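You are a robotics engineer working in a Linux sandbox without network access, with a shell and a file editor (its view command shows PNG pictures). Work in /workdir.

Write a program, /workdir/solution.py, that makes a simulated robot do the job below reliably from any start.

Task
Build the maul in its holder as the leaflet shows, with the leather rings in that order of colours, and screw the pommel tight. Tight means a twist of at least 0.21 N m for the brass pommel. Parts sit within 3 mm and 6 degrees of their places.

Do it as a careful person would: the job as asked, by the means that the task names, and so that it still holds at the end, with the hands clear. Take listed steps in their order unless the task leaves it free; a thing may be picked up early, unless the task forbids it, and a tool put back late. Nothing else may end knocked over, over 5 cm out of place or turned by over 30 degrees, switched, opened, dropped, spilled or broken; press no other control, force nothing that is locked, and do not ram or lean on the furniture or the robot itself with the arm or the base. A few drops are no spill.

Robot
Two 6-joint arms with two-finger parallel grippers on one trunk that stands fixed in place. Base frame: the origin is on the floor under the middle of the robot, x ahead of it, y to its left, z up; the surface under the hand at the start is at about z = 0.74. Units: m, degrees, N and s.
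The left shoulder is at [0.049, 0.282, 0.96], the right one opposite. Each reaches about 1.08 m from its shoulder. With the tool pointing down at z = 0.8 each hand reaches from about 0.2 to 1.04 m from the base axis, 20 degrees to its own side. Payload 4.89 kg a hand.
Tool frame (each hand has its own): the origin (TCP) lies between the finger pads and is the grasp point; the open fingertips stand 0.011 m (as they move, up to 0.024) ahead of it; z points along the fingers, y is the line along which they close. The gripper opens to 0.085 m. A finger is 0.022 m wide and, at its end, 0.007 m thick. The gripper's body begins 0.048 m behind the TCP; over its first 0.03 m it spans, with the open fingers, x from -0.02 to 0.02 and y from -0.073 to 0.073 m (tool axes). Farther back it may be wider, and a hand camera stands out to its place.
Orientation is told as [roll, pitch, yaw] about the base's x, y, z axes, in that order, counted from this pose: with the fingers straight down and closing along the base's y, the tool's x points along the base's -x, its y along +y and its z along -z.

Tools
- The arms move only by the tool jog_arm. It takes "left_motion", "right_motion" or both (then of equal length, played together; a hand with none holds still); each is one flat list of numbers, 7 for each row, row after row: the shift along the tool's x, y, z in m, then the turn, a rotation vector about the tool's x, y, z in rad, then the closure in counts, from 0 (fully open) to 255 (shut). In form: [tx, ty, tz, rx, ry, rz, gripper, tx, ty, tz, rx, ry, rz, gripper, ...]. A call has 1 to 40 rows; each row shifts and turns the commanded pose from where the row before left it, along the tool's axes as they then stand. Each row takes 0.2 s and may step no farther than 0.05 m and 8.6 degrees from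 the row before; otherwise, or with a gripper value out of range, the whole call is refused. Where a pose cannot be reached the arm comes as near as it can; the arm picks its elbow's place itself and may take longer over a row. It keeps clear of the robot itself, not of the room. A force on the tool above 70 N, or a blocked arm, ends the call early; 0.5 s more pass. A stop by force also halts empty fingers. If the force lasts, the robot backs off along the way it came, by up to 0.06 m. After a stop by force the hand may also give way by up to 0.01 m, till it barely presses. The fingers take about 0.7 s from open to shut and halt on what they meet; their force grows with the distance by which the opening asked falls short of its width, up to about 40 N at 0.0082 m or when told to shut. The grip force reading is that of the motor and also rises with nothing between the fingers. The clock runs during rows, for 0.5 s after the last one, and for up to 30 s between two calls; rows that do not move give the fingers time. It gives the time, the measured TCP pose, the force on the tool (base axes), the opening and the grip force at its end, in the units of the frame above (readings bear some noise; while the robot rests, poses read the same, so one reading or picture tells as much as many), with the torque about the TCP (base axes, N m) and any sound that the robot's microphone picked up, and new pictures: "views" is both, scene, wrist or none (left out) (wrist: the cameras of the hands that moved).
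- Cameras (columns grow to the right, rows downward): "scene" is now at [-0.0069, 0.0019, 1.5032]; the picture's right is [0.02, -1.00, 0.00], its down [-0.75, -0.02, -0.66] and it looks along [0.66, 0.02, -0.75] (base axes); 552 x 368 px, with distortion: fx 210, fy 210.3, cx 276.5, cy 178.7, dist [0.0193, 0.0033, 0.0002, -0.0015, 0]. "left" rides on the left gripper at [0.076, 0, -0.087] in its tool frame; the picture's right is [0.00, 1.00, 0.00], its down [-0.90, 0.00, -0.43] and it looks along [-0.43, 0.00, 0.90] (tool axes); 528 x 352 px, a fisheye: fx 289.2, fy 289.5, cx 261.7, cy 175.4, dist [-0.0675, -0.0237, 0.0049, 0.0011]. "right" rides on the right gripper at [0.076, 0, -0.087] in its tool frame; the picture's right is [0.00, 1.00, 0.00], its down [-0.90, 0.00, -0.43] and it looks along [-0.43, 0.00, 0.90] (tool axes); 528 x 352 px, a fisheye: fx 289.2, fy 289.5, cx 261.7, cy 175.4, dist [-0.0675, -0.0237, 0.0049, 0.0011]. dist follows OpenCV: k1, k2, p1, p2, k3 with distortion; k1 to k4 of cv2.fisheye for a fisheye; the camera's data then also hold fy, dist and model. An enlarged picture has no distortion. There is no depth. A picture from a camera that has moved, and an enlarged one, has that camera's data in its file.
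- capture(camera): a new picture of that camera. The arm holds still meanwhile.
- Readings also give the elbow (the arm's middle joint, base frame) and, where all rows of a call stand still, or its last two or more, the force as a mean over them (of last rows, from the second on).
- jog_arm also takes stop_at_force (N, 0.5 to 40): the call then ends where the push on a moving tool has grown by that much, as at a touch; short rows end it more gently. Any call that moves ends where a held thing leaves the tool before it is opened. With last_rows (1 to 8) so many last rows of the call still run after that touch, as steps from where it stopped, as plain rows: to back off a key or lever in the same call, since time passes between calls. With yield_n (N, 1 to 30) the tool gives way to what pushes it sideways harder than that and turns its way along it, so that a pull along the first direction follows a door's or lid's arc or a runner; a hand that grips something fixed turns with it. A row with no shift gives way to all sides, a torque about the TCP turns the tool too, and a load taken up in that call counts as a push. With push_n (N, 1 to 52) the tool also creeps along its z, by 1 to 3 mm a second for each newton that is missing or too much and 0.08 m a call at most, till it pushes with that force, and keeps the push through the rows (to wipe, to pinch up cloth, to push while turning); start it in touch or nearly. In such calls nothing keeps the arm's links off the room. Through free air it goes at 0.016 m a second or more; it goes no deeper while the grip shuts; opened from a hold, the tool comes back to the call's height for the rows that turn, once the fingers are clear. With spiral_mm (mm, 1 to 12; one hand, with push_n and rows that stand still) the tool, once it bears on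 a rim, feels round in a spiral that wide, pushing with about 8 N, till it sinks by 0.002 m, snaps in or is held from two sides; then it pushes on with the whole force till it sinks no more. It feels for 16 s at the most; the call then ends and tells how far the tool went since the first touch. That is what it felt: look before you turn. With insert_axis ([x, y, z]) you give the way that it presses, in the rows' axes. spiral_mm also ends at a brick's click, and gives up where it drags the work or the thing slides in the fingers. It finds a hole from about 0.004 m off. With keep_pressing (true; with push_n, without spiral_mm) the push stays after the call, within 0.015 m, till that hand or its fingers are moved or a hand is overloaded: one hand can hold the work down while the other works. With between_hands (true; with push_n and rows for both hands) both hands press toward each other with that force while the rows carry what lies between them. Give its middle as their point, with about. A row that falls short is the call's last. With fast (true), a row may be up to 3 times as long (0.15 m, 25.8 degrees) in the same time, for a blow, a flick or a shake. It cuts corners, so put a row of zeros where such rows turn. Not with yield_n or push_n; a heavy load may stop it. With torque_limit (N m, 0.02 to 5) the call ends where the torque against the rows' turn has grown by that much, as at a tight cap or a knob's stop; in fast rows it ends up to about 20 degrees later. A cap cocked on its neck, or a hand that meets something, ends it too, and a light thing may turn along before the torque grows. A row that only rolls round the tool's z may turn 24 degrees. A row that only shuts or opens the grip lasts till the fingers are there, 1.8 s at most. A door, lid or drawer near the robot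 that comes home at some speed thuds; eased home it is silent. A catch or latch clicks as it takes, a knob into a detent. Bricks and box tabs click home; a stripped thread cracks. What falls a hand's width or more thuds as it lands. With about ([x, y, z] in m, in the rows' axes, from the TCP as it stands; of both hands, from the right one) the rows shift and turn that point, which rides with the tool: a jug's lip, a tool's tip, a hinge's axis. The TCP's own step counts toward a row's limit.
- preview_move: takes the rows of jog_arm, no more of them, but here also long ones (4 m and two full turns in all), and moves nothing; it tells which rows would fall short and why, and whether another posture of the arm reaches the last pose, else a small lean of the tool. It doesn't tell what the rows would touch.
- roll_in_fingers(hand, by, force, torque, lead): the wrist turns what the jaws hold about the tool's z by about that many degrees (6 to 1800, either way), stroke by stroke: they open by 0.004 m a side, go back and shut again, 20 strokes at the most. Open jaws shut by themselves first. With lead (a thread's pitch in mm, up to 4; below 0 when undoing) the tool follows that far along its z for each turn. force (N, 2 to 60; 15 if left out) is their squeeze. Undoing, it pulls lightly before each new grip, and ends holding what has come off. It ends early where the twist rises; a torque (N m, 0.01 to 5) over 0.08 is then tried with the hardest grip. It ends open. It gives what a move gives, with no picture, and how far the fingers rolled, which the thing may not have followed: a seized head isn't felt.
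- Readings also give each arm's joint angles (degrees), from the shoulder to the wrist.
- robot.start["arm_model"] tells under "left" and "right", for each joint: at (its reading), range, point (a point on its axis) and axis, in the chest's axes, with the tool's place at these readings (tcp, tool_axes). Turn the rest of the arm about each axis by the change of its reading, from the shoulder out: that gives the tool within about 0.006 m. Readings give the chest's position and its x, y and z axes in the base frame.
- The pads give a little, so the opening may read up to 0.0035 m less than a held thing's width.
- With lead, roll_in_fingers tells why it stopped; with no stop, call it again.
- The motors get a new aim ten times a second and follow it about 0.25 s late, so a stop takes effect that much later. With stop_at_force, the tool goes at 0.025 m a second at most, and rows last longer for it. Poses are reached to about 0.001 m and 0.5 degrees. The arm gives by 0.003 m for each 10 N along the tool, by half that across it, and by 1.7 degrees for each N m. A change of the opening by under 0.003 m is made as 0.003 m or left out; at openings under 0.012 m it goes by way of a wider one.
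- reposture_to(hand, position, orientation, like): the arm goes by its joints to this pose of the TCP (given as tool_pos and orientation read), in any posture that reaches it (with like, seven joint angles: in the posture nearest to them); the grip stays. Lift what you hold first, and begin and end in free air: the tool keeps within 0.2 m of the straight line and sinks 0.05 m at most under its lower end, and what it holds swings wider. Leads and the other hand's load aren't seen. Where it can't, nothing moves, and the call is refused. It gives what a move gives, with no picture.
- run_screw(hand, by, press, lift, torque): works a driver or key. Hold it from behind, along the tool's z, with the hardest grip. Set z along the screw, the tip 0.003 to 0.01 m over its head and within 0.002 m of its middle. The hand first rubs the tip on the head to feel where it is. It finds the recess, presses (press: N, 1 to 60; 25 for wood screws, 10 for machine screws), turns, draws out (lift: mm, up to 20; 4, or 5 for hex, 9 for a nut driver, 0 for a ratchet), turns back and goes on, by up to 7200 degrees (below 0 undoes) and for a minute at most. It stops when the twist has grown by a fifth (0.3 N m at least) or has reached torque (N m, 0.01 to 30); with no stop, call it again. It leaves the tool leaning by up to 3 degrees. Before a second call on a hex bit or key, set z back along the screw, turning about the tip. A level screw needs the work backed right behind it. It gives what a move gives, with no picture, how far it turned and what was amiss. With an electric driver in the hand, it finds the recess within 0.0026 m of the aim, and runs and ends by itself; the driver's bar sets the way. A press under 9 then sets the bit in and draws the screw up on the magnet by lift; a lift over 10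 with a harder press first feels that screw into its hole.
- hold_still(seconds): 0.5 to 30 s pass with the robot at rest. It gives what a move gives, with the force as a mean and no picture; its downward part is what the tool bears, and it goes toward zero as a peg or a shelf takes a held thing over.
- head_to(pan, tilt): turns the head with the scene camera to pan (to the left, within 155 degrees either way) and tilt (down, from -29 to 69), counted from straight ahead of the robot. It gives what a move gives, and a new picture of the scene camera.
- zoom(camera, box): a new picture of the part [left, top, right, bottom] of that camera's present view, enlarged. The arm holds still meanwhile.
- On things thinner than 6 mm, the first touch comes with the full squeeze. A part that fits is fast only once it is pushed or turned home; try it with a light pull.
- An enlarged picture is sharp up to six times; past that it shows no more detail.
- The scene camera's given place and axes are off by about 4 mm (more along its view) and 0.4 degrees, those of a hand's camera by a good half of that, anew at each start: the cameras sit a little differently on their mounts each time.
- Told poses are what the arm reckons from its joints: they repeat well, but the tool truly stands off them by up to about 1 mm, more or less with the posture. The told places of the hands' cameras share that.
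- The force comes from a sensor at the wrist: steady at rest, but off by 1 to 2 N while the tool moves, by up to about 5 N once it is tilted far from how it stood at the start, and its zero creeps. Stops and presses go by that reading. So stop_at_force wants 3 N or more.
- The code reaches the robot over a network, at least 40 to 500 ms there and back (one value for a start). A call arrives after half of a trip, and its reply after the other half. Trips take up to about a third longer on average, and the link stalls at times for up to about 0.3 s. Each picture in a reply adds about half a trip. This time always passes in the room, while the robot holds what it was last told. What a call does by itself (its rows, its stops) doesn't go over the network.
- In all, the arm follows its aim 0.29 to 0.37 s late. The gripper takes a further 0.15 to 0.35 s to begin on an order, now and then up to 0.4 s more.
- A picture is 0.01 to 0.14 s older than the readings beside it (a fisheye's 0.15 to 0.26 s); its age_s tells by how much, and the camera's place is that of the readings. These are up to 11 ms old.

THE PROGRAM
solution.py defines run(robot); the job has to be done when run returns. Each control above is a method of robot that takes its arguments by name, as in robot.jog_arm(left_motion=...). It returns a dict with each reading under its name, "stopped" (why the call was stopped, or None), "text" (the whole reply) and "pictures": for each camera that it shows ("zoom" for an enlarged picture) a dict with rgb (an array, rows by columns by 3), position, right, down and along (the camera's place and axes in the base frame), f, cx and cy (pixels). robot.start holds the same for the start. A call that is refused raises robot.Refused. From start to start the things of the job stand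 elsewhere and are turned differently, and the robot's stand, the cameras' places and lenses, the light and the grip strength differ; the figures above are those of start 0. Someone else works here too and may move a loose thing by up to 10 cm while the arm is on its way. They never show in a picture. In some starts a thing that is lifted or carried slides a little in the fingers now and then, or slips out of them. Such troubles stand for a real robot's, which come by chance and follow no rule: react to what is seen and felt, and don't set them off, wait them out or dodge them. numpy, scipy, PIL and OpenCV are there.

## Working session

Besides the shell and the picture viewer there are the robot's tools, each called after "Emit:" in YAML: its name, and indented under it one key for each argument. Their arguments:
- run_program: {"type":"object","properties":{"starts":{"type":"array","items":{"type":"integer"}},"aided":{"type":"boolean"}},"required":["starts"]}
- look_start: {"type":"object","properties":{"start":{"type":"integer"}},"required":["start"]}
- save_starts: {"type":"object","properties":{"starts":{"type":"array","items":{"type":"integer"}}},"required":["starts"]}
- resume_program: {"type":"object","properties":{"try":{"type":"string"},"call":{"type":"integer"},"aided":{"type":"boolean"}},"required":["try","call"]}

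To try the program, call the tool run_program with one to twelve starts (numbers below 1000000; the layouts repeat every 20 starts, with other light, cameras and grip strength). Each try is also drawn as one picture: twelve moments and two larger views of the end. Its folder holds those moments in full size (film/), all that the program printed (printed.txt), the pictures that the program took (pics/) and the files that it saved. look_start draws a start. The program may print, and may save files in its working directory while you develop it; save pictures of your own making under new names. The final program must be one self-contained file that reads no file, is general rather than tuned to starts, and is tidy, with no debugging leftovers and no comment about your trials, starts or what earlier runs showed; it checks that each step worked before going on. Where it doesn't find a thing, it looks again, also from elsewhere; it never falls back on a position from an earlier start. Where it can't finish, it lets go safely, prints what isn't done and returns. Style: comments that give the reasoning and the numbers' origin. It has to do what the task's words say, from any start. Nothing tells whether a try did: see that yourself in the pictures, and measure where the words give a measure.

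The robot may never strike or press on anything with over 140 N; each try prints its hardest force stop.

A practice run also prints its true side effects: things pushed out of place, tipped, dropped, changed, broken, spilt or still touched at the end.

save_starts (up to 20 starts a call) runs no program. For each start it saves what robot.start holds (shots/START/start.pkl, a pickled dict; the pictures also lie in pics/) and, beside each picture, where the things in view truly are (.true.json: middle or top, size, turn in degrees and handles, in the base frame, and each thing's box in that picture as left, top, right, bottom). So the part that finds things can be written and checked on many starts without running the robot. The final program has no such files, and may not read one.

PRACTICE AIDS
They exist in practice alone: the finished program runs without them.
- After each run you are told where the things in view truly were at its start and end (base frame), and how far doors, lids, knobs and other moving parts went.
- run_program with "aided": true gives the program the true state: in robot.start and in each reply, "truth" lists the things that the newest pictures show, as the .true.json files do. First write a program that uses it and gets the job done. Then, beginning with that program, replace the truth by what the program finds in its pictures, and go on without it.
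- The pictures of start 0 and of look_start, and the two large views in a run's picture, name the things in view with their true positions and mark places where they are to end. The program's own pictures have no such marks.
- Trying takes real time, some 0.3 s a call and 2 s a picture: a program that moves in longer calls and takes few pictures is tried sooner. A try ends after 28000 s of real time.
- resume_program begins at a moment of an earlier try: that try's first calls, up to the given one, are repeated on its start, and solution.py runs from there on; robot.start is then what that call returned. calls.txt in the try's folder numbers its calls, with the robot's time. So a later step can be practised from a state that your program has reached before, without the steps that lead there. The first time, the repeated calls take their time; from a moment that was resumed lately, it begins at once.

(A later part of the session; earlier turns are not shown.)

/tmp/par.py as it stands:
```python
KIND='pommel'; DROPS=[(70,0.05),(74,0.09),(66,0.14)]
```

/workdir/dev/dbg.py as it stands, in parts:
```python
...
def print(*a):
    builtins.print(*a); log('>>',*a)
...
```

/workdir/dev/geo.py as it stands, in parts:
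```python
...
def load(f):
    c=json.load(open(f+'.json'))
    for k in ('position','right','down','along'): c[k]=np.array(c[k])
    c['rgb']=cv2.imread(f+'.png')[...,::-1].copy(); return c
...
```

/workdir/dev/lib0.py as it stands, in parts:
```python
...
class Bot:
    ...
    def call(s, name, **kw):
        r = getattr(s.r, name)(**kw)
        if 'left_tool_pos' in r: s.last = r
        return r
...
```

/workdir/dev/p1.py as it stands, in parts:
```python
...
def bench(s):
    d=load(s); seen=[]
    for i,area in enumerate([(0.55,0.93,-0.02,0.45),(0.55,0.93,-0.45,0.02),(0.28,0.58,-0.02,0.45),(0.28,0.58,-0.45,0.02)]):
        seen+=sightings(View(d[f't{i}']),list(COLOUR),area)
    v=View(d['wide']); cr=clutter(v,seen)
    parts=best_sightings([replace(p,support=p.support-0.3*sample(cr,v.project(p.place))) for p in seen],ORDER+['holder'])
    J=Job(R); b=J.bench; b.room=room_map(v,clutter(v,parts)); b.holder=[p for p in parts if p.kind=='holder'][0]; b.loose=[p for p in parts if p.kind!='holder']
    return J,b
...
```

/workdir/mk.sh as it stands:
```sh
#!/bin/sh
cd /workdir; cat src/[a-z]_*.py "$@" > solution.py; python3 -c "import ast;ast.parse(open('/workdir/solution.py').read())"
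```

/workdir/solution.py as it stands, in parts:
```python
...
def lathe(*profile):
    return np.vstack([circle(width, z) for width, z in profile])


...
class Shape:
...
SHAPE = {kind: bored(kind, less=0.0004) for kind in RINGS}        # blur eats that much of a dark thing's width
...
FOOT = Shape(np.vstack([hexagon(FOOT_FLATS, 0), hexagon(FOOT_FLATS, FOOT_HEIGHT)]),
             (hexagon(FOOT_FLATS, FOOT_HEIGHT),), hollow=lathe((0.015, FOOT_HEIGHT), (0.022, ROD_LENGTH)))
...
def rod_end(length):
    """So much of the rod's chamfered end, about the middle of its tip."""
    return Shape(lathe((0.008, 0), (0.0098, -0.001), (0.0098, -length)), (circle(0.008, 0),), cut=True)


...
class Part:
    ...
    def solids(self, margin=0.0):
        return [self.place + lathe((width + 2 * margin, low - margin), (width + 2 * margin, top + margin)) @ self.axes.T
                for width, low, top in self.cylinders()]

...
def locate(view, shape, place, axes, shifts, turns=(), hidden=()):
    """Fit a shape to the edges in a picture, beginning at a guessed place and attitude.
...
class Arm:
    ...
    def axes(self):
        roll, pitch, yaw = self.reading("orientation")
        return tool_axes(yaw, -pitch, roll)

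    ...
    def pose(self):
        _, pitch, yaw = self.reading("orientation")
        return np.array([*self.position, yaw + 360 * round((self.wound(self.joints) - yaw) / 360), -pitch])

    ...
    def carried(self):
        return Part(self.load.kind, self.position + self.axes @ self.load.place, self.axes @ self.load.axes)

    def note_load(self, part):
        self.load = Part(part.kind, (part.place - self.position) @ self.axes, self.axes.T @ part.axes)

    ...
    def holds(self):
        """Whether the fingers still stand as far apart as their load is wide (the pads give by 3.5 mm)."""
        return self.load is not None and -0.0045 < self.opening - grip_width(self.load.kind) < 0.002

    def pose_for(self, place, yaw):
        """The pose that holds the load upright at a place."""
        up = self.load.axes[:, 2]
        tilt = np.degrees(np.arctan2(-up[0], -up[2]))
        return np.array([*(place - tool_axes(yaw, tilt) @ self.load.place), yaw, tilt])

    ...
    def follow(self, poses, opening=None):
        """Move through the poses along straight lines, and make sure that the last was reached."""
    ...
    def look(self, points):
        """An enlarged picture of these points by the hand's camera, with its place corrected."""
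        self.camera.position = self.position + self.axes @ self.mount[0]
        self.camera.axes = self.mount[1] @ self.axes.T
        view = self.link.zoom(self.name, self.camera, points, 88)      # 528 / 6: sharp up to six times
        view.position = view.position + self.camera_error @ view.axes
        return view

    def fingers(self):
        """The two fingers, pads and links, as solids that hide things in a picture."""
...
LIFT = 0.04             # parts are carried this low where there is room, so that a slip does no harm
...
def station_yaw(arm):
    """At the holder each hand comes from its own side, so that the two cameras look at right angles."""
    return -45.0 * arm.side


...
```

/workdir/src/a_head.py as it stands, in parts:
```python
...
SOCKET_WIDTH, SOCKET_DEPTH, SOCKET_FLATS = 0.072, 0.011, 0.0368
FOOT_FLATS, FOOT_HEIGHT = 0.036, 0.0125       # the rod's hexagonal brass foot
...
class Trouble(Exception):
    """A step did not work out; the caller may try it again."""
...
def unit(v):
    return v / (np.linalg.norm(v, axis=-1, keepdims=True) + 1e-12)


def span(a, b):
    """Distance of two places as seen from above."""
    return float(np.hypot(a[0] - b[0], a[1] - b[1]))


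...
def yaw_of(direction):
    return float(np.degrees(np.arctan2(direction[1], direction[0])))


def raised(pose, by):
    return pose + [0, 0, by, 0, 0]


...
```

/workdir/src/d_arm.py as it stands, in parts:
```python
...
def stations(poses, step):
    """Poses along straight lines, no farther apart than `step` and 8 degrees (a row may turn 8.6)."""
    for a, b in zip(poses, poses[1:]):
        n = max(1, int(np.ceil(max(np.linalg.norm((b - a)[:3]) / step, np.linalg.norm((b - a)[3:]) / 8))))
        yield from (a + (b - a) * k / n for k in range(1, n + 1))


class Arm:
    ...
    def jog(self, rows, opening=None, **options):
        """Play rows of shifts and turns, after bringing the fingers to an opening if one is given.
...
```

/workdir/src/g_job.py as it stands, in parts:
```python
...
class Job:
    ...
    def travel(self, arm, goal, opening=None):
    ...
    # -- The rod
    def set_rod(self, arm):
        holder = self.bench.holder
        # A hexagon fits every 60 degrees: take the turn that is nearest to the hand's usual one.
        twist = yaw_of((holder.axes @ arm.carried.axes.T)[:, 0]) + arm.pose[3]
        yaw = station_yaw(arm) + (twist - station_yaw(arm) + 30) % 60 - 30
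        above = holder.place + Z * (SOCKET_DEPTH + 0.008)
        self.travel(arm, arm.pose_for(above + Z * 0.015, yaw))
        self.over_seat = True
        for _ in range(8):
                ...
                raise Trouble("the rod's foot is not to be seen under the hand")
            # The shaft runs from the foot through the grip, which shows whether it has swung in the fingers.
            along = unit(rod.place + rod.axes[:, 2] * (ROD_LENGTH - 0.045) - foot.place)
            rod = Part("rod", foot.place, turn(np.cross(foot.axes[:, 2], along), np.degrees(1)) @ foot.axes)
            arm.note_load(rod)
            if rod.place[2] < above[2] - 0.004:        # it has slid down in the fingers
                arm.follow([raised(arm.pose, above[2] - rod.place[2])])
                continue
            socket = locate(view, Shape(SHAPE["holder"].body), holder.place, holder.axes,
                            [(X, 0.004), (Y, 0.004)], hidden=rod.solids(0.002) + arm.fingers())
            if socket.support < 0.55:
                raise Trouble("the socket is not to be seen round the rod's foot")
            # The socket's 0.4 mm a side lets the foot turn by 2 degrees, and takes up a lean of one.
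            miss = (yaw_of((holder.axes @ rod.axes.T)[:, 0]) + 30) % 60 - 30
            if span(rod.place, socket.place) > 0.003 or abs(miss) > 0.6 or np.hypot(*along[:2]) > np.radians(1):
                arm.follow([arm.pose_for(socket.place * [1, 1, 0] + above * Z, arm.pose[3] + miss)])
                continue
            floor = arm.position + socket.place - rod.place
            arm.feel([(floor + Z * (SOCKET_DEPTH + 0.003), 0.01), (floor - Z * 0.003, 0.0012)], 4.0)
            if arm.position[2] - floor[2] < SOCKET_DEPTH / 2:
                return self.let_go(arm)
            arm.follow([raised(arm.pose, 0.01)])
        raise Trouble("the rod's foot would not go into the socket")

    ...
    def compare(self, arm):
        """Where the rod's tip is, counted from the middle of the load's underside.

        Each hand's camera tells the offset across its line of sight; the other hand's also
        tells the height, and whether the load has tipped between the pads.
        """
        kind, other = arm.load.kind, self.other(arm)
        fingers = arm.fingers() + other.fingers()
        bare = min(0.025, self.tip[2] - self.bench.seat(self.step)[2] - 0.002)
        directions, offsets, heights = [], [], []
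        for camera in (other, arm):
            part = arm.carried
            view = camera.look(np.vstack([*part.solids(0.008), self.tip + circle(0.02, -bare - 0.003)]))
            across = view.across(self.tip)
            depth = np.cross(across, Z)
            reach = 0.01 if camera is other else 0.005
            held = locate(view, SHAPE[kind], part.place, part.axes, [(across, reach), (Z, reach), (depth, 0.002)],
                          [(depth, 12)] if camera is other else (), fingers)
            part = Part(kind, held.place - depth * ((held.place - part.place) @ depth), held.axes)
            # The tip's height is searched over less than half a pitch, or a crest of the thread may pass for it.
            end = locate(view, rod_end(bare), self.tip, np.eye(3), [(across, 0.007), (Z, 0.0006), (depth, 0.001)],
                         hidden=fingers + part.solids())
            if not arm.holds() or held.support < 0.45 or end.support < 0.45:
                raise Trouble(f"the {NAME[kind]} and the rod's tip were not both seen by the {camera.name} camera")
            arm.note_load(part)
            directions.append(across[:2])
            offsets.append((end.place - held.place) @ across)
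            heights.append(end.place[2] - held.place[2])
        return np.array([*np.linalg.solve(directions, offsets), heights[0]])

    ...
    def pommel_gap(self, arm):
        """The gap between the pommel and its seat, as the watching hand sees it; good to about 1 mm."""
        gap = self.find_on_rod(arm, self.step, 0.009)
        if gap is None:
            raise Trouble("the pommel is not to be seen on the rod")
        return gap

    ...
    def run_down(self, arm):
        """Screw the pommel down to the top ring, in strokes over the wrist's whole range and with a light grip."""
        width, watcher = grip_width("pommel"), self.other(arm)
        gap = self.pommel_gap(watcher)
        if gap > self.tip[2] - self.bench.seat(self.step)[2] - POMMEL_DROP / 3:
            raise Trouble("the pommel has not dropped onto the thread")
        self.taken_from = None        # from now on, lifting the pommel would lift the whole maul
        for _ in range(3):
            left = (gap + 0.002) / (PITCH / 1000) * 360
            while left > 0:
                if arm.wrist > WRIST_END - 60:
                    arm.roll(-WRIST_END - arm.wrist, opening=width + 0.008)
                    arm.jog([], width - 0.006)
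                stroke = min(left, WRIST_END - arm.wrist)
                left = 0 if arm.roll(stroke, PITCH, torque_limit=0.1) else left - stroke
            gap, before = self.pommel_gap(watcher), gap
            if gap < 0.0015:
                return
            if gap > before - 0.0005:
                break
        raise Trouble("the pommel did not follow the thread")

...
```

```bash
cd /workdir && cp -r src dev/src_v5 && python3 - <<'E'
p='src/g_job.py'; s=open(p).read()
a=s.index("    def set_rod(self, arm):"); b=s.index("            socket = locate(view, Shape(SHAPE")
new='''    def find_foot(self, arm, view, lowest, swings=(0,)):
        """Note how the held rod hangs, from where its foot is seen; tells whether it was, at `lowest` or higher.

        It may have slid down between the pads, and may have swung about them by any of `swings` (degrees).
        """
        rod, closing, fits = arm.carried, arm.axes[:, 1], []
        grip = rod.place + rod.axes[:, 2] * ((arm.position - rod.place) @ rod.axes[:, 2])
        for swung in (turn(closing, swing) for swing in swings):
            fits.append(locate(view, FOOT, grip + swung @ (rod.place - grip), swung @ rod.axes,
                               [(closing, 0.006), (Z, 0.04), (np.cross(closing, Z), 0.012)], [(Z, 6)], arm.fingers()))
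        fits = [fit for fit in fits if fit.support > 0.55 and fit.place[2] > lowest]
        if fits:
            foot = max(fits, key=lambda fit: fit.support)
            lean = np.cross(foot.axes[:, 2], unit(grip - foot.place))      # the shaft runs from the foot to the grip
            arm.note_load(Part("rod", foot.place, turn(lean, np.degrees(1)) @ foot.axes))
        return bool(fits)

    def set_rod(self, arm):
        holder, stood = self.bench.holder, arm.carried.place - Z * LIFT
        if not self.find_foot(arm, arm.look(stood + lathe((0.06, 0), (0.06, LIFT + FOOT_HEIGHT))), stood[2] + LIFT / 2):
            raise Trouble("the rod was not seen to rise with the hand")
        # A hexagon fits every 60 degrees: take the turn that is nearest to the hand's usual one.
        twist = yaw_of((holder.axes @ arm.carried.axes.T)[:, 0]) + arm.pose[3]
        yaw = station_yaw(arm) + (twist - station_yaw(arm) + 30) % 60 - 30
        above = holder.place + Z * (SOCKET_DEPTH + 0.008)
        self.travel(arm, arm.pose_for(above + Z * 0.015, yaw))
        self.over_seat = True
        for _ in range(8):
            view = arm.look(holder.place + lathe((SOCKET_WIDTH + 0.012, 0), (SOCKET_WIDTH, 0.04)))
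            if not self.find_foot(arm, view, above[2] - 0.004):        # a hexagon that lies lower may be the socket
                # The rod may have slid until its foot trailed: lift it clear, and look farther round.
                arm.follow([raised(arm.pose, LIFT + 0.01)])
                wide = arm.look(arm.carried.place + lathe((0.2, -LIFT), (0.2, FOOT_HEIGHT)))
                if not self.find_foot(arm, wide, above[2], range(-24, 25, 6)):
                    raise Trouble("the rod's foot is not to be seen under the hand")
                self.taken_from = arm.pose_for(stood, self.taken_from[3])
                arm.follow([arm.pose_for(above + Z * 0.015, yaw)])
                continue
            rod = arm.carried
'''
s=s[:a]+new+s[b:]
s=s.replace('''            if span(rod.place, socket.place) > 0.003 or abs(miss) > 0.6 or np.hypot(*along[:2]) > np.radians(1):
''','''            if span(rod.place, socket.place) > 0.003 or abs(miss) > 0.6 or np.hypot(*rod.axes[:2, 2]) > np.radians(1):
''')
old=s[s.index("            # The tip's height is searched over"):s.index("            if not arm.holds() or held.support < 0.45")]
s=s.replace(old,'''            # Against a grey ground, glints and the thread's crests show more strongly than the tip's outline,
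            # so it is fitted in many small patches, and the fit that bears out most of its edges is taken.
            end = max((locate(view, rod_end(bare), self.tip + across * aside + Z * up, np.eye(3),
                              [(across, 0.002), (Z, 0.0006), (depth, 0.001)], hidden=fingers + part.solids())
                       for aside in np.linspace(-0.006, 0.006, 5) for up in (0, -0.001, 0.001)),
                      key=lambda fit: fit.support)
''')
s=s.replace('''            if gap < 0.0015:
                return
''','''            if gap < 0.003:           # the twist, and not the picture, tells whether the last of it is closed
                return
''')
s=s.replace("as the watching hand sees it; good to about 1 mm.","as the watching hand sees it; good to about 2 mm.")
open(p,'w').write(s)
E
./mk.sh; awk 'length>120{print FILENAME": "FNR": "length}' solution.py; cat dev/drop.py dev/mkdrop.sh; grep -n "def turn" -A4 src/a_head.py; sed -n 14,50p src/a_head.py
```

```text
# ---- test drops (development only)
DROP_KINDS=set(os.environ.get('K','').split()) or KINDS_TO_DROP
_dropped=set(); _rng=[None]; _truth=[[]]
_call2=Link.call
def _c2(self,tool,**kw):
    r=_call2(self,tool,**kw)
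    if tool=='zoom' and kw['camera']=='scene' and r.get('truth'): _truth[0]=_truth[0]+r['truth']
    return r
Link.call=_c2
_survey=Job.survey
def _s2(self):
    _truth[0]=[]; _survey(self)
    kind=ORDER[self.step]; w=round(SIZE[kind][0]*1000); out=set()
    for x in _truth[0]:
        if x['name'] in('core rod','maul head','brass ferrule','brass pommel','leather ring') and (x.get('tilt',0)>2 or x['foot_top_z'][0]>0.742 and span(x['centre'],self.tip)>0.003 or (kind in x['name'] or round(x['size'][0]*1000)==w) and span(x['centre'],self.tip)>0.003):
            out.add(f"{x['name']} {x['centre']} {x['size']} tilt {x.get('tilt')} yaw {x.get('yaw')} z {x['foot_top_z']}")
    log('   TRUTH',*out); log('   LOOSE',*[f'{p.middle[:2]*1000} {p.support:.2f}' for p in self.bench.loose if p.kind==kind])
Job.survey=_s2
def _dropper(name):
    f=getattr(Job,name)
    def g(self,arm):
        if self.step not in _dropped and arm.load.kind in DROP_KINDS:
            _dropped.add(self.step)
            if _rng[0] is None: _rng[0]=np.random.default_rng(SEED+int(self.link.robot.start['left_tool_pos'][1]*1e4))
            rng=_rng[0]; a=station_yaw(arm)+180+rng.uniform(-90,90)
            if arm.load.kind=='rod': at=self.bench.holder.place+heading(a)*rng.uniform(0.02,0.07)+Z*0.04
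            else: at=self.tip+Z*ABOVE_TIP+heading(a)*rng.uniform(*RANGE)
            self.travel(arm,arm.pose_for(at,station_yaw(arm)))
            log('DROP',arm.load.kind,'off',(at-self.tip)[:2]*1000); arm.jog([],arm.opening+0.012)
            raise Trouble('test drop')
        return f(self,arm)
    setattr(Job,name,g)
_dropper('thread'); _dropper('set_rod')
class _Stop(BaseException): pass
_add=Job.add
def _add2(self,*a):
    if self.step>=STOP:
        for arm in self.arms: self.park(arm)
        self.head_view(np.vstack([block((0.28, 0.95), (-0.62, 0.62), [TABLE]), [0.95, 0, TABLE + 0.3]]))
        raise _Stop
    return _add(self,*a)
Job.add=_add2
_run3=run
def run(robot):
    try: _run3(robot)
    except _Stop: print('stopped as planned')

_tighten=Job.tighten; _once=[]
def _t2(self,arm):
    if not _once and 'retake' in DROP_KINDS:
        _once.append(1); raise Trouble('test retake')
    return _tighten(self,arm)
Job.tighten=_t2
#!/bin/sh
# kinds seed lo hi
echo "KINDS_TO_DROP='$1'.split(); SEED=$2; RANGE=($3,$4); STOP=${5:-99}" > /tmp/par.py
/workdir/mk.sh dev/dbg.py /tmp/par.py dev/drop.py
55:def turn(axis, degrees):
56-    return Rotation.from_rotvec(np.radians(degrees) * np.asarray(axis, float)).as_matrix()
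57-
58-
59-def unit(v):

import cv2
import numpy as np
from scipy import ndimage
from scipy.optimize import least_squares
from scipy.spatial.transform import Rotation

# ---- The kit, measured in close-up pictures ----------------------------------------------------
TABLE = 0.74                                  # from the robot's data
PLATE_SIDE, PLATE_HEIGHT = 0.110, 0.012       # the holder's wooden plate
SOCKET_WIDTH, SOCKET_DEPTH, SOCKET_FLATS = 0.072, 0.011, 0.0368
FOOT_FLATS, FOOT_HEIGHT = 0.036, 0.0125       # the rod's hexagonal brass foot
ROD_WIDTH, ROD_LENGTH, BORE = 0.010, 0.199, 0.0108
PITCH = 1.5                                   # mm, of the M10 thread
RING_HEIGHT = 0.011
SIZE = {                                      # width, height
    "rod": (0.0416, ROD_LENGTH), "head": (0.054, 0.062), "ferrule": (0.039, 0.012),
    "black": (0.031, RING_HEIGHT), "brown": (0.034, RING_HEIGHT), "red": (0.036, RING_HEIGHT),
    "blue": (0.037, RING_HEIGHT), "pommel": (0.032, 0.024)}
# The leaflet's steps, from the bottom up.
ORDER = ["rod", "head", "ferrule", "black", "brown", "brown", "red", "blue", "red", "brown", "brown", "black",
         "pommel"]

RINGS = ("black", "brown", "red", "blue")
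ONE_WAY_UP = ("rod", "pommel")                # the others are alike at both ends
NAME = {kind: kind + " ring" * (kind in RINGS) for kind in ORDER}
# Colours as logarithms against the bare table: brightness, red over green, green over blue.
COLOUR = {"black": (-1.45, 0.03, -0.02), "brown": (-1.05, 0.46, 0.33), "red": (-1.05, 1.05, 0.08),
          "blue": (-0.85, -0.45, -0.47), "head": (0.16, 0.0, 0.03), "holder": (-1.0, -0.03, -0.05),
          "ferrule": (-0.5, 0.22, 0.75), "rod": (-0.5, 0.21, 0.72), "pommel": (-0.35, 0.17, 0.56)}

X, Y, Z = np.eye(3)


class Trouble(Exception):
    """A step did not work out; the caller may try it again."""
```

```bash
cd /workdir && sed -i 's/        fits = \[fit for fit in fits if fit.support > 0.55 and fit.place\[2\] > lowest\]/        fits = [fit for fit in fits if arm.holds() and fit.support > 0.55 and fit.place[2] > lowest]/' src/g_job.py && cat > dev/rodslip.py <<'E'

# ---- let the rod slide in the fingers (development only)
_follow=Arm.follow; _n=[0]; _mode=[None]
def _f2(self,poses,opening=None):
    if self.load is not None and self.load.kind=='rod':
        if _mode[0] is None:
            _mode[0]=np.random.default_rng(SEED+int(self.link.robot.start['left_tool_pos'][1]*1e4))
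            _mode.append(1 if _mode[0].uniform()<P_LIFT else 2)
        _n[0]+=1
        if _n[0]==_mode[1]:
            st=list(stations([self.pose,*poses],0.015 if _n[0]==1 else 0.03))
            k=len(st) if _n[0]==1 else int(_mode[0].integers(1,len(st)+1))
            _follow(self,st[:k],opening)
            print('SLIP',_n[0],k,'of',len(st),self.pose)
            self.jog([],0.0135); self.jog([],0.001)
            if not self.holds(): raise Trouble('test: it left the fingers')
            if st[k:]: _follow(self,st[k:])
            t=self.link.call('capture',camera='scene').get('truth') or []
            print('TRUE',[(x['centre'],x['tilt'],x['foot_top_z']) for x in t if x['name']=='core rod'],self.position)
            return
    return _follow(self,poses,opening)
Arm.follow=_f2
class _Stop(BaseException): pass
_add=Job.add
def _add2(self,*a):
    if self.step>=1: raise _Stop
    return _add(self,*a)
Job.add=_add2
_run3=run
def run(robot):
    try: _run3(robot)
    except _Stop: print('stopped as planned')
E
echo "SEED=1; P_LIFT=0.25" > /tmp/par.py; ./mk.sh dev/dbg.py /tmp/par.py dev/rodslip.py
```

```text
(no output)
```

Emit:
run_program:
  starts: [45,3,8,12,17,21]
  aided: true

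```text
start 45: the program ran to its end; ended at 121 s after 67 calls; force stops 0; side effects: none; picture: runs/049_start45/film.png
truly, at the start (base frame, m): core rod middle [0.457, -0.082, 0.84], turned -151.0 degrees; maul head middle [0.365, 0.201, 0.771], turned 30.0 degrees; brass ferrule middle [0.721, -0.164, 0.746], turned -128.0 degrees; leather ring middle [0.722, 0.037, 0.745], turned -18.0 degrees; leather ring middle [0.694, 0.103, 0.745], turned 121.0 degrees; leather ring middle [0.439, 0.012, 0.745], turned 11.0 degrees; leather ring middle [0.582, 0.273, 0.745], turned 13.0 degrees; leather ring middle [0.721, -0.247, 0.745], turned -119.0 degrees; leather ring middle [0.616, 0.146, 0.745], turned 160.0 degrees; leather ring middle [0.491, -0.161, 0.745], turned -69.0 degrees; leather ring middle [0.626, -0.216, 0.745], turned 61.0 degrees; leather ring middle [0.554, -0.113, 0.745], turned -15.0 degrees; brass pommel middle [0.494, 0.004, 0.752], turned 11.0 degrees; silver concho middle [0.655, 0.332, 0.762], turned 90.0 degrees; pony jaw middle [0.508, -0.389, 0.831], turned -90.0 degrees; leather rosette middle [0.655, 0.394, 0.759], turned -90.0 degrees
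truly, at the end (base frame, m): core rod middle [0.6, 0.03, 0.852], turned -150.0 degrees; maul head middle [0.365, 0.201, 0.771], turned 30.0 degrees; brass ferrule middle [0.721, -0.164, 0.746], turned -128.0 degrees; leather ring middle [0.722, 0.037, 0.745], turned -18.0 degrees; leather ring middle [0.694, 0.103, 0.745], turned 121.0 degrees; leather ring middle [0.439, 0.012, 0.745], turned 11.0 degrees; leather ring middle [0.582, 0.273, 0.745], turned 13.0 degrees; leather ring middle [0.721, -0.247, 0.745], turned -119.0 degrees; leather ring middle [0.616, 0.146, 0.745], turned 160.0 degrees; leather ring middle [0.491, -0.161, 0.745], turned -69.0 degrees; leather ring middle [0.626, -0.216, 0.745], turned 61.0 degrees; leather ring middle [0.554, -0.113, 0.745], turned -15.0 degrees; brass pommel middle [0.494, 0.004, 0.752], turned 11.0 degrees; maul leaflet middle [0.873, 0.017, 0.873], turned -92.0 degrees; silver concho middle [0.655, 0.332, 0.762], turned 90.0 degrees; leather rosette middle [0.655, 0.394, 0.759], turned -90.0 degrees
SLIP 2 2 of 10 [ 0.46 -0.08  0.95 45.8  -0.  ]
TRUE [([0.573, 0.0, 0.849], 27, [0.75, 0.949])] [0.6  0.03 0.95]
Step 1, rod: the socket is not to be seen round the rod's foot.
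stopped as planned

start 3: the program ran to its end; ended at 333 s after 130 calls; force stops 1, the hardest at 74 N; side effects: maul core is still touched; picture: runs/049_start3/film.png
truly, at the start (base frame, m): core rod middle [0.354, -0.226, 0.84], turned -106.0 degrees; maul head middle [0.656, -0.096, 0.771], turned 32.0 degrees; brass ferrule middle [0.751, -0.222, 0.746], turned -53.0 degrees; leather ring middle [0.679, -0.264, 0.745], turned -54.0 degrees; leather ring middle [0.721, 0.029, 0.745], turned 180.0 degrees; leather ring middle [0.656, 0.173, 0.745], turned -169.0 degrees; leather ring middle [0.468, 0.029, 0.745], turned -6.0 degrees; leather ring middle [0.566, -0.18, 0.745], turned 165.0 degrees; leather ring middle [0.42, 0.165, 0.745], turned -7.0 degrees; leather ring middle [0.477, -0.074, 0.745], turned 49.0 degrees; leather ring middle [0.482, 0.167, 0.745], turned -139.0 degrees; leather ring middle [0.691, 0.108, 0.745], turned 45.0 degrees; brass pommel middle [0.737, -0.083, 0.752], turned 153.0 degrees; pony jaw middle [0.508, -0.389, 0.831], turned -90.0 degrees; pony jaw middle [0.43, -0.389, 0.831], turned -90.0 degrees; spacer block middle [0.352, -0.395, 0.793], turned -90.0 degrees
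truly, at the end (base frame, m): core rod middle [0.597, 0.021, 0.853], turned -90.0 degrees; maul head middle [0.656, -0.096, 0.771], turned 32.0 degrees; brass ferrule middle [0.751, -0.222, 0.746], turned -53.0 degrees; leather ring middle [0.679, -0.264, 0.745], turned -54.0 degrees; leather ring middle [0.721, 0.029, 0.745], turned 180.0 degrees; leather ring middle [0.656, 0.173, 0.745], turned -169.0 degrees; leather ring middle [0.468, 0.029, 0.745], turned -6.0 degrees; leather ring middle [0.566, -0.18, 0.745], turned 165.0 degrees; leather ring middle [0.42, 0.165, 0.745], turned -7.0 degrees; leather ring middle [0.477, -0.074, 0.745], turned 49.0 degrees; leather ring middle [0.482, 0.167, 0.745], turned -139.0 degrees; leather ring middle [0.691, 0.108, 0.745], turned 45.0 degrees; brass pommel middle [0.737, -0.083, 0.752], turned 153.0 degrees; maul leaflet middle [0.874, 0.064, 0.873], turned -89.0 degrees; pony jaw middle [0.508, -0.389, 0.831], turned -90.0 degrees; silver concho middle [0.655, 0.332, 0.762], turned 90.0 degrees
SLIP 2 14 of 15 [ 0.6   0.03  0.95 46.2  -0.  ]
Step 1, rod: test: it left the fingers.
Step 1, rod: the grip missed the rod.
Step 1, rod: the grip missed the rod.
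Step 1, rod: the left arm fell short: out of reach.
Step 1, rod: the left arm fell short: out of reach.
Step 1, rod: the left arm fell short: stopped in row 25 (left hand): the force on the tool passed its limit at 74 N (the readings are from after the stop); the commanded pose is now the measured one.
Step 1, rod: jog_arm was refused: row 1 steps farther than a row can; nothing moved.
Step 1, rod: jog_arm was refused: row 1 steps farther than a row can; nothing moved.
Not finished: the rod could not be fitted. Still to do: rod, head, ferrule, black ring, brown ring, brown ring, red ring, blue ring, red ring, brown ring, brown ring, black ring, pommel.
The hands could not be taken clear: jog_arm was refused: row 1 steps farther than a row can; nothing moved.

start 8: the program ran to its end; ended at 72 s after 46 calls; force stops 0; side effects: none; picture: runs/049_start8/film.png
truly, at the start (base frame, m): core rod middle [0.635, -0.305, 0.84], turned 157.0 degrees; maul head middle [0.714, 0.178, 0.771], turned 76.0 degrees; brass ferrule middle [0.443, -0.157, 0.746], turned 178.0 degrees; leather ring middle [0.714, -0.163, 0.745], turned -97.0 degrees; leather ring middle [0.6, 0.136, 0.745], turned 168.0 degrees; leather ring middle [0.559, -0.307, 0.745], turned -178.0 degrees; leather ring middle [0.598, 0.217, 0.745], turned -125.0 degrees; leather ring middle [0.61, -0.14, 0.745], turned -80.0 degrees; leather ring middle [0.457, -0.035, 0.745], turned -76.0 degrees; leather ring middle [0.714, -0.026, 0.745], turned -173.0 degrees; leather ring middle [0.703, -0.308, 0.745], turned 17.0 degrees; leather ring middle [0.465, 0.187, 0.745], turned 50.0 degrees; brass pommel middle [0.38, -0.098, 0.752], turned 145.0 degrees; silver concho middle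 [0.655, 0.282, 0.762], turned 90.0 degrees; pony jaw middle [0.508, -0.439, 0.831], turned -90.0 degrees; leather rosette middle [0.655, 0.344, 0.759], turned -90.0 degrees
truly, at the end (base frame, m): core rod middle [0.6, -0.02, 0.852], turned 150.0 degrees; maul head middle [0.714, 0.178, 0.771], turned 76.0 degrees; brass ferrule middle [0.443, -0.157, 0.746], turned 178.0 degrees; leather ring middle [0.714, -0.163, 0.745], turned -97.0 degrees; leather ring middle [0.6, 0.136, 0.745], turned 168.0 degrees; leather ring middle [0.559, -0.307, 0.745], turned -178.0 degrees; leather ring middle [0.598, 0.217, 0.745], turned -125.0 degrees; leather ring middle [0.523, -0.107, 0.745], turned -101.0 degrees; leather ring middle [0.457, -0.035, 0.745], turned -76.0 degrees; leather ring middle [0.714, -0.026, 0.745], turned -173.0 degrees; leather ring middle [0.703, -0.308, 0.745], turned 17.0 degrees; leather ring middle [0.465, 0.187, 0.745], turned 50.0 degrees; brass pommel middle [0.38, -0.098, 0.752], turned 145.0 degrees; maul leaflet middle [0.874, -0.075, 0.873], turned -90.0 degrees; silver concho middle [0.655, 0.282, 0.762], turned 90.0 degrees; leather rosette middle [0.655, 0.344, 0.759], turned -90.0 degrees
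SLIP 2 4 of 10 [ 0.62 -0.19  0.95 42.2   0.1 ]
TRUE [([0.572, -0.043, 0.851], 24, [0.749, 0.953])] [ 0.6  -0.02  0.95]
stopped as planned

start 12: the program ran to its end; ended at 76 s after 42 calls; force stops 0; side effects: none; picture: runs/049_start12/film.png
truly, at the start (base frame, m): core rod middle [0.435, -0.149, 0.84], turned -125.0 degrees; maul head middle [0.514, 0.37, 0.771], turned -75.0 degrees; brass ferrule middle [0.572, -0.113, 0.746], turned 161.0 degrees; leather ring middle [0.724, -0.034, 0.745], turned 114.0 degrees; leather ring middle [0.444, 0.051, 0.745], turned 33.0 degrees; leather ring middle [0.445, 0.149, 0.745], turned -98.0 degrees; leather ring middle [0.513, 0.07, 0.745], turned -38.0 degrees; leather ring middle [0.63, -0.005, 0.745], turned 87.0 degrees; leather ring middle [0.501, 0.213, 0.745], turned 40.0 degrees; leather ring middle [0.369, 0.004, 0.745], turned -61.0 degrees; leather ring middle [0.59, 0.269, 0.745], turned -44.0 degrees; leather ring middle [0.672, 0.367, 0.745], turned -126.0 degrees; brass pommel middle [0.717, 0.182, 0.752], turned -111.0 degrees; pony jaw middle [0.508, -0.289, 0.831], turned -90.0 degrees; pony jaw middle [0.43, -0.289, 0.831], turned -90.0 degrees; silver concho middle [0.655, 0.432, 0.762], turned 90.0 degrees
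truly, at the end (base frame, m): core rod middle [0.6, 0.13, 0.852], turned -90.0 degrees; maul head middle [0.514, 0.37, 0.771], turned -75.0 degrees; brass ferrule middle [0.572, -0.113, 0.746], turned 161.0 degrees; leather ring middle [0.724, -0.034, 0.745], turned 114.0 degrees; leather ring middle [0.444, 0.051, 0.745], turned 33.0 degrees; leather ring middle [0.445, 0.149, 0.745], turned -98.0 degrees; leather ring middle [0.513, 0.07, 0.745], turned -38.0 degrees; leather ring middle [0.63, -0.005, 0.745], turned 87.0 degrees; leather ring middle [0.501, 0.213, 0.745], turned 40.0 degrees; leather ring middle [0.369, 0.004, 0.745], turned -61.0 degrees; leather ring middle [0.59, 0.269, 0.745], turned -44.0 degrees; leather ring middle [0.672, 0.367, 0.745], turned -126.0 degrees; brass pommel middle [0.717, 0.182, 0.752], turned -111.0 degrees; maul leaflet middle [0.865, 0.144, 0.873], turned -89.0 degrees; silver concho middle [0.655, 0.432, 0.762], turned 90.0 degrees; leather rosette middle [0.655, 0.494, 0.759], turned -90.0 degrees
SLIP 2 9 of 11 [ 0.57  0.08  0.95 43.6   0.1 ]
TRUE [([0.586, 0.111, 0.855], 19, [0.752, 0.959])] [0.6  0.13 0.95]
stopped as planned

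start 17: the program ran to its end; ended at 128 s after 76 calls; force stops 0; side effects: none; picture: runs/049_start17/film.png
truly, at the start (base frame, m): core rod middle [0.803, -0.051, 0.84], turned -115.0 degrees; maul head middle [0.476, -0.001, 0.771], turned -87.0 degrees; brass ferrule middle [0.675, -0.221, 0.746], turned 119.0 degrees; leather ring middle [0.701, -0.059, 0.745], turned 39.0 degrees; leather ring middle [0.827, 0.114, 0.745], turned 97.0 degrees; leather ring middle [0.688, -0.124, 0.745], turned 177.0 degrees; leather ring middle [0.514, -0.109, 0.745], turned 59.0 degrees; leather ring middle [0.599, 0.024, 0.745], turned 44.0 degrees; leather ring middle [0.564, -0.044, 0.745], turned -94.0 degrees; leather ring middle [0.672, 0.227, 0.745], turned 81.0 degrees; leather ring middle [0.74, -0.218, 0.745], turned -28.0 degrees; leather ring middle [0.766, 0.132, 0.745], turned -165.0 degrees; brass pommel middle [0.766, -0.121, 0.752], turned 25.0 degrees; pony jaw middle [0.608, -0.389, 0.831], turned -90.0 degrees; pony jaw middle [0.53, -0.389, 0.831], turned -90.0 degrees; silver concho middle [0.755, 0.332, 0.762], turned 90.0 degrees
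truly, at the end (base frame, m): core rod middle [0.7, 0.03, 0.852], turned -90.0 degrees; maul head middle [0.476, -0.001, 0.771], turned -87.0 degrees; brass ferrule middle [0.675, -0.221, 0.746], turned 119.0 degrees; leather ring middle [0.701, -0.059, 0.745], turned 39.0 degrees; leather ring middle [0.827, 0.114, 0.745], turned 97.0 degrees; leather ring middle [0.688, -0.124, 0.745], turned 177.0 degrees; leather ring middle [0.514, -0.109, 0.745], turned 59.0 degrees; leather ring middle [0.599, 0.024, 0.745], turned 44.0 degrees; leather ring middle [0.564, -0.044, 0.745], turned -94.0 degrees; leather ring middle [0.672, 0.227, 0.745], turned 81.0 degrees; leather ring middle [0.74, -0.218, 0.745], turned -28.0 degrees; leather ring middle [0.766, 0.132, 0.745], turned -165.0 degrees; brass pommel middle [0.766, -0.121, 0.752], turned 25.0 degrees; maul leaflet middle [0.974, -0.001, 0.873], turned -89.0 degrees; silver concho middle [0.755, 0.332, 0.762], turned 90.0 degrees; leather rosette middle [0.755, 0.394, 0.759], turned -90.0 degrees
SLIP 2 1 of 5 [ 0.78 -0.04  0.94 50.    0.1 ]
TRUE [([0.736, 0.017, 0.848], 24, [0.746, 0.949])] [0.7  0.03 0.95]
Step 1, rod: the rod's foot would not go into the socket.
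stopped as planned

start 21: the program ran to its end; ended at 77 s after 42 calls; force stops 0; side effects: none; picture: runs/049_start21/film.png
truly, at the start (base frame, m): core rod middle [0.414, 0.009, 0.84], turned 80.0 degrees; maul head middle [0.743, 0.034, 0.771], turned -123.0 degrees; brass ferrule middle [0.532, 0.152, 0.746], turned 37.0 degrees; leather ring middle [0.686, -0.124, 0.745], turned -115.0 degrees; leather ring middle [0.56, -0.093, 0.745], turned 101.0 degrees; leather ring middle [0.574, 0.275, 0.745], turned -178.0 degrees; leather ring middle [0.715, 0.359, 0.745], turned -32.0 degrees; leather ring middle [0.564, 0.01, 0.745], turned 112.0 degrees; leather ring middle [0.433, 0.197, 0.745], turned 143.0 degrees; leather ring middle [0.491, -0.096, 0.745], turned -158.0 degrees; leather ring middle [0.66, 0.288, 0.745], turned 100.0 degrees; leather ring middle [0.766, 0.29, 0.745], turned -102.0 degrees; brass pommel middle [0.625, -0.016, 0.752], turned 1.0 degrees; pony jaw middle [0.558, -0.289, 0.831], turned -90.0 degrees; silver concho middle [0.705, 0.432, 0.762], turned 90.0 degrees; leather rosette middle [0.705, 0.494, 0.759], turned -90.0 degrees
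truly, at the end (base frame, m): core rod middle [0.65, 0.13, 0.852], turned 90.0 degrees; maul head middle [0.743, 0.034, 0.771], turned -123.0 degrees; brass ferrule middle [0.532, 0.152, 0.746], turned 37.0 degrees; leather ring middle [0.686, -0.124, 0.745], turned -115.0 degrees; leather ring middle [0.56, -0.093, 0.745], turned 101.0 degrees; leather ring middle [0.574, 0.275, 0.745], turned -178.0 degrees; leather ring middle [0.715, 0.359, 0.745], turned -32.0 degrees; leather ring middle [0.564, 0.01, 0.745], turned 112.0 degrees; leather ring middle [0.433, 0.197, 0.745], turned 143.0 degrees; leather ring middle [0.491, -0.096, 0.745], turned -158.0 degrees; leather ring middle [0.66, 0.288, 0.745], turned 100.0 degrees; leather ring middle [0.766, 0.29, 0.745], turned -102.0 degrees; brass pommel middle [0.625, -0.016, 0.752], turned 1.0 degrees; maul leaflet middle [0.919, 0.1, 0.873], turned -90.0 degrees; pony jaw middle [0.558, -0.289, 0.831], turned -90.0 degrees; pony jaw middle [0.48, -0.289, 0.831], turned -90.0 degrees
SLIP 2 8 of 9 [  0.62   0.11   0.95 -35.8   -0.  ]
TRUE [([0.648, 0.129, 0.862], 1, [0.763, 0.962])] [0.65 0.13 0.95]
stopped as planned
```

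```bash
cd /workdir && awk '/SLIP/{f=1} f' runs/049_start3/log.txt | grep -v "   seen" | awk '!/fit[0-9]+ rod/ || ($4>0.6)' | cut -c1-175 | sed "s/{'stop_at_force'/{sf/" | head -120
```

```text
>> SLIP 2 14 of 15 [ 0.6   0.03  0.95 46.2  -0.  ]
#30 55.9 jog_ r [599.6  29.1 949.3] [0.2, 0.0, 46.2] F [0.13, 0.08, -0.35] T [-0.05, 0.01, 0.01] w 0.0133 0.1   
#31 57.7 jog_ r [599.6  29.1 949.3] [0.2, 0.0, 46.2] F [0.2, 0.1, 0.3] T [-0.05, 0.02, 0.0] w 0.0 23.0   
>> Step 1, rod: test: it left the fingers.
#32 60.3 jog_ r [ 599.8   29.1 1030.2] [0.2, 0.0, 46.2] F [0.0, 0.6, 0.0] T [-0.1, 0.0, -0.01] w 0.04 0.2   
-- survey
#33 63.9 jog_ r [ 519.8 -440.7 1120.2] [0.3, -0.3, 0.0] F [0.2, 0.3, 0.2] T [-0.03, 0.03, 0.0] w 0.04 0.1   
#37 71.5 jog_ l [ 680.1  200.  1099.3] [-0.1, 0.0, 0.0] F [-0.1, 0.4, -0.1] T [-0.06, 0.01, 0.0] w 0.0853 0.0   
#39 74.4 jog_ l [ 519.5  439.9 1119.2] [-0.1, -0.1, 0.0] F [0.0, -0.4, 0.7] T [0.08, 0.0, 0.0] w 0.0853 0.0   
#40 79.7 jog_ r [ 680.2 -200.  1100. ] [0.1, 0.0, 0.1] F [0.1, -0.8, 0.3] T [0.11, 0.02, 0.0] w 0.0853 0.1   
#42 82.5 jog_ r [ 520.4 -439.9 1120.6] [0.1, -0.1, 0.1] F [0.2, 1.1, 0.5] T [-0.13, 0.03, 0.01] w 0.0853 0.0   
#43 87.3 jog_ l [ 420.1  199.8 1100. ] [0.0, -0.1, 0.0] F [-0.3, 0.6, 0.0] T [-0.08, -0.02, -0.01] w 0.0853 0.0   
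#45 90.0 jog_ l [ 520.   440.1 1120.3] [-0.2, 0.0, 0.0] F [0.0, 0.2, 0.0] T [-0.02, 0.0, 0.0] w 0.0853 0.0   
#46 94.1 jog_ r [ 419.5 -200.3 1099.2] [-0.1, -0.1, 0.0] F [-0.2, 0.2, -0.1] T [-0.02, -0.03, 0.0] w 0.0853 0.2   
#48 96.8 jog_ r [ 520.7 -440.7 1120.3] [0.0, 0.0, 0.1] F [0.3, 0.6, -0.1] T [-0.06, 0.07, -0.01] w 0.0853 0.1   
-- take rod
#49 103.0 jog_ l [ 603.    29.9 1011.6] [-0.1, 0.0, -45.0] F [-0.1, 0.5, 0.1] T [-0.05, 0.0, 0.0] w 0.0395 0.1   
#51 110.9 jog_ l [ 519.6  439.6 1120.7] [0.0, -0.2, 0.0] F [0.4, -0.1, -0.3] T [0.01, 0.05, -0.01] w 0.0395 0.0   
#52 116.0 jog_ r [683.9  50.7 852.4] [0.0, 0.0, 14.1] F [-0.1, -0.3, 0.2] T [0.04, -0.01, 0.0] w 0.0395 0.0   
#53 120.8 jog_ r [683.8  49.2 768.9] [0.3, 0.1, 14.3] F [-0.1, -0.8, 1.6] T [0.03, 0.07, 0.11] w 0.0395 0.0 {sf: 6.0}  
#54 122.7 jog_ r [683.6  49.4 768.8] [0.2, 0.1, 14.2] F [-0.49, -1.22, 1.16] T [0.04, -0.02, 0.12] w 0.0 24.8   
>> Step 1, rod: the grip missed the rod.
#55 125.1 jog_ r [683.4  50.2 823.6] [-0.3, 0.2, 14.2] F [0.1, 0.1, 0.0] T [0.0, 0.02, 0.0] w 0.04 0.1   
-- survey
#56 129.1 jog_ r [ 519.4 -439.4 1120.9] [0.0, -0.1, -0.3] F [0.2, 0.4, -0.1] T [-0.05, 0.05, -0.02] w 0.04 0.1   
#60 136.1 jog_ l [ 679.8  199.7 1099.7] [0.1, -0.1, 0.0] F [-0.1, 0.1, -0.1] T [0.01, -0.01, 0.0] w 0.0853 0.1   
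#62 139.0 jog_ l [ 518.7  439.8 1121.2] [0.1, -0.2, 0.0] F [-0.2, -0.5, 0.2] T [0.08, -0.03, 0.0] w 0.0853 0.1   
#63 143.9 jog_ r [ 680.2 -199.2 1099.2] [0.0, 0.0, -0.2] F [0.0, 0.0, 0.2] T [-0.01, -0.02, -0.01] w 0.0853 0.1   
#65 146.8 jog_ r [ 519.9 -439.5 1120.3] [0.0, -0.1, -0.2] F [0.2, 0.7, 0.0] T [-0.09, 0.03, 0.0] w 0.0853 0.0   
#66 151.6 jog_ l [ 420.9  199.9 1099.9] [0.1, 0.2, 0.0] F [0.0, -0.1, -0.3] T [0.03, 0.01, -0.03] w 0.0853 0.0   
#68 154.2 jog_ l [ 520.7  440.8 1119.9] [0.0, 0.3, 0.0] F [-0.7, -0.3, 0.1] T [0.07, -0.09, -0.01] w 0.0853 0.1   
#69 158.6 jog_ r [ 419.2 -200.4 1099.9] [-0.1, 0.0, -0.2] F [0.0, -0.3, 0.4] T [0.05, 0.0, 0.01] w 0.0853 0.1   
#71 161.3 jog_ r [ 521.  -440.2 1120.6] [-0.2, 0.0, 0.2] F [0.2, 0.2, 0.0] T [-0.03, 0.05, 0.0] w 0.0853 0.0   
-- take rod
#72 168.5 jog_ r [ 601.9   30.8 1011.2] [0.1, 0.0, 45.0] F [0.3, 0.2, 0.3] T [-0.03, 0.04, 0.0] w 0.0403 0.0   
#74 174.9 jog_ r [682.1  54.7 853.6] [-0.2, 0.2, 17.4] F [0.1, 0.3, 0.2] T [-0.03, 0.02, 0.0] w 0.0403 0.0   
#75 179.7 jog_ r [682.3  54.3 769.2] [0.0, 0.3, 17.6] F [0.6, -0.8, 1.6] T [0.05, 0.14, 0.1] w 0.0403 0.1 {sf: 6.0}  
#76 181.8 jog_ r [682.5  54.1 768.4] [0.2, 0.4, 17.3] F [0.38, -0.92, 1.56] T [0.04, 0.11, 0.14] w 0.0 22.5   
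>> Step 1, rod: the grip missed the rod.
#77 184.2 jog_ r [682.   54.9 823.6] [-0.1, 0.2, 17.0] F [-0.2, 0.2, -0.2] T [-0.01, -0.01, -0.01] w 0.04 0.1   
-- survey
#78 188.2 jog_ r [ 519.5 -439.4 1120.2] [0.0, 0.1, 0.1] F [0.0, 0.4, -0.1] T [-0.06, 0.02, 0.01] w 0.04 0.0   
#82 195.8 jog_ l [ 680.5  200.2 1100.1] [0.1, 0.3, 0.0] F [0.0, 0.0, -0.1] T [0.01, 0.02, -0.01] w 0.0853 0.0   
#84 198.7 jog_ l [ 519.4  439.8 1118.8] [0.1, -0.1, 0.0] F [0.1, -0.5, 0.2] T [0.06, 0.01, 0.0] w 0.0853 0.1   
#85 203.7 jog_ r [ 679.7 -199.8 1099.6] [-0.1, 0.2, 0.1] F [0.1, -0.2, 0.1] T [0.02, 0.02, -0.01] w 0.0853 0.0   
#87 206.6 jog_ r [ 519.8 -440.5 1119.7] [0.0, 0.1, 0.1] F [0.3, 0.6, 0.4] T [-0.09, 0.07, 0.01] w 0.0853 0.1   
#88 211.3 jog_ l [ 420.2  200.4 1099.5] [0.0, -0.1, 0.0] F [0.7, 0.7, 0.5] T [-0.07, 0.11, 0.0] w 0.0853 0.0   
#90 214.0 jog_ l [ 519.8  440.2 1119.7] [-0.1, -0.1, 0.0] F [-0.4, -0.2, 1.1] T [0.04, -0.02, 0.0] w 0.0853 0.0   
#91 218.6 jog_ r [ 419.5 -199.9 1100.3] [-0.1, 0.1, 0.1] F [0.7, 0.4, 0.0] T [-0.06, 0.09, -0.01] w 0.0853 0.0   
#93 221.2 jog_ r [ 519.7 -440.7 1119.3] [0.0, 0.2, 0.1] F [-0.1, 0.1, 0.5] T [-0.03, 0.0, 0.01] w 0.0853 0.0   
-- take rod
#94 228.5 jog_ l [ 603.5   30.  1010.8] [0.1, 0.0, -74.9] F [-0.1, 0.3, -0.1] T [-0.02, -0.03, 0.0] w 0.0403 0.1   
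#96 235.4 jog_ l [ 520.1  440.  1119.5] [-0.1, -0.2, -0.2] F [0.2, 0.0, -0.1] T [0.01, 0.01, -0.01] w 0.0403 0.1   
#97 240.7 jog_ r [653.8  46.1 855.6] [0.2, 0.0, 17.2] F [-0.2, 0.3, 0.8] T [-0.04, -0.03, 0.0] w 0.04 0.0   
#98 245.4 jog_ r [654.4  46.  774.7] [0.1, 0.0, 17.1] F [-0.4, 0.2, 1.5] T [-0.08, -0.03, 0.02] w 0.04 0.1 {sf: 6.0} stopped in row 7 (right hand): FORCE 
#99 247.0 jog_ r [654.3  46.1 855.4] [0.2, 0.0, 17.1] F [0.2, 0.4, -0.1] T [-0.04, 0.04, -0.01] w 0.04 0.0   
#100 251.2 jog_ r [ 520.6 -439.6 1120. ] [0.1, 0.0, 0.0] F [0.1, 0.5, 0.0] T [-0.09, 0.04, -0.01] w 0.04 0.0   
#101 256.9 jog_ l [655.   44.2 867.8] [-0.3, -1.5, -163.2] F [1.0, 0.4, 27.0] T [-0.01, 1.35, 0.12] w 0.0403 0.0   
#102 258.1 jog_ l [654.7  44.6 867.4] [-0.6, -1.4, -163.1] F [1.1, -1.9, 48.9] T [0.2, 2.36, -0.08] w 0.0403 0.0   
>> Step 1, rod: the left arm fell short: out of reach.
-- survey
#103 263.3 jog_ l [ 503.6  441.5 1088.4] [-0.1, -3.1, 0.1] F [-0.1, 0.2, 0.4] T [-0.03, -0.01, 0.0] w 0.0403 0.0   
>> Step 1, rod: the left arm fell short: out of reach.
-- survey
#104 264.5 jog_ l [ 519.9  440.1 1120.1] [0.0, 0.0, 0.1] F [-0.4, -0.1, 0.3] T [0.04, -0.06, -0.01] w 0.0403 0.1   
#108 272.3 jog_ l [ 680.   200.8 1099.1] [0.1, 0.1, 0.1] F [-0.2, 0.3, -0.3] T [-0.04, -0.01, 0.01] w 0.0853 0.0   
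#110 275.2 jog_ l [ 519.9  439.6 1119.9] [0.0, 0.0, 0.1] F [0.4, 0.3, 0.7] T [-0.04, 0.06, 0.0] w 0.0853 0.0   
#111 280.1 jog_ r [ 680.8 -199.1 1099.8] [0.1, 0.1, 0.0] F [-0.4, -0.4, 0.0] T [0.04, -0.08, 0.02] w 0.0848 0.0   
#113 282.9 jog_ r [ 520.4 -440.1 1120.2] [0.1, 0.0, 0.0] F [0.4, 0.4, -0.1] T [-0.05, 0.06, 0.01] w 0.0848 0.0   
#114 287.0 jog_ l [ 420.1  199.6 1100.2] [0.1, 0.0, 0.1] F [-0.4, 0.5, 0.4] T [-0.07, -0.04, 0.0] w 0.0853 0.1   
#116 289.6 jog_ l [ 519.7  440.2 1120.2] [0.0, 0.1, 0.1] F [0.2, 0.0, 0.4] T [0.02, 0.02, -0.01] w 0.0853 0.0   
#117 293.4 jog_ r [ 419.9 -199.5 1099.4] [-0.1, 0.0, 0.0] F [0.3, -0.1, 0.7] T [0.01, 0.04, 0.0] w 0.0848 0.1   
#119 296.0 jog_ r [ 520.1 -440.5 1119.9] [0.0, 0.1, 0.0] F [0.1, 0.6, 0.2] T [-0.08, 0.03, 0.01] w 0.0848 0.1   
-- take rod
#120 302.9 jog_ l [ 603.5   30.  1010.7] [-0.2, 0.1, -14.7] F [-0.2, 0.4, 0.0] T [-0.03, -0.03, 0.0] w 0.0395 0.0   
#122 309.4 jog_ l [ 520.2  439.9 1120. ] [0.2, -0.1, 0.0] F [0.0, 0.1, 0.3] T [0.0, -0.02, -0.01] w 0.0395 0.2   
#123 316.4 jog_ r [655.   42.9 853.5] [-0.1, 0.0, -165.8] F [0.0, -0.1, 0.0] T [0.0, -0.02, -0.01] w 0.0403 0.0   
#124 318.9 jog_ r [655.3  40.7 818.9] [-0.5, -0.1, -165.8] F [1.2, -1.6, -0.1] T [0.11, 0.13, 0.09] w 0.0403 0.1 {sf: 6.0} stopped in row 2 (right hand): FORCE 
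#125 320.1 jog_ r [655.1  42.3 855.8] [0.2, 0.0, -165.8] F [0.2, 0.0, -0.5] T [0.0, 0.03, -0.02] w 0.0403 0.0   
#126 326.4 jog_ r [ 518.5 -438.6 1122.7] [-0.1, -0.1, -0.3] F [0.1, 0.4, -0.1] T [-0.06, 0.01, -0.03] w 0.0403 0.2   
#127 332.2 jog_ l [669.6  56.7 881.9] [5.8, 35.9, -159.0] F [-0.6, 6.0, 11.5] T [-1.13, 1.05, -0.39] w 0.0395 0.0  stopped in row 25 (left hand): the force on the tool passed 
>> Step 1, rod: the left arm fell short: stopped in row 25 (left hand): the force on the tool passed its limit at 74 N (the readings are from after the stop); the commanded po
-- survey
>> Step 1, rod: jog_arm was refused: row 1 steps farther than a row can; nothing moved.
-- survey
>> Step 1, rod: jog_arm was refused: row 1 steps farther than a row can; nothing moved.
>> Not finished: the rod could not be fitted. Still to do: rod, head, ferrule, black ring, brown ring, brown ring, red ring, blue ring, red ring, brown ring, brown ring, black
>> The hands could not be taken clear: jog_arm was refused: row 1 steps farther than a row can; nothing moved.
```

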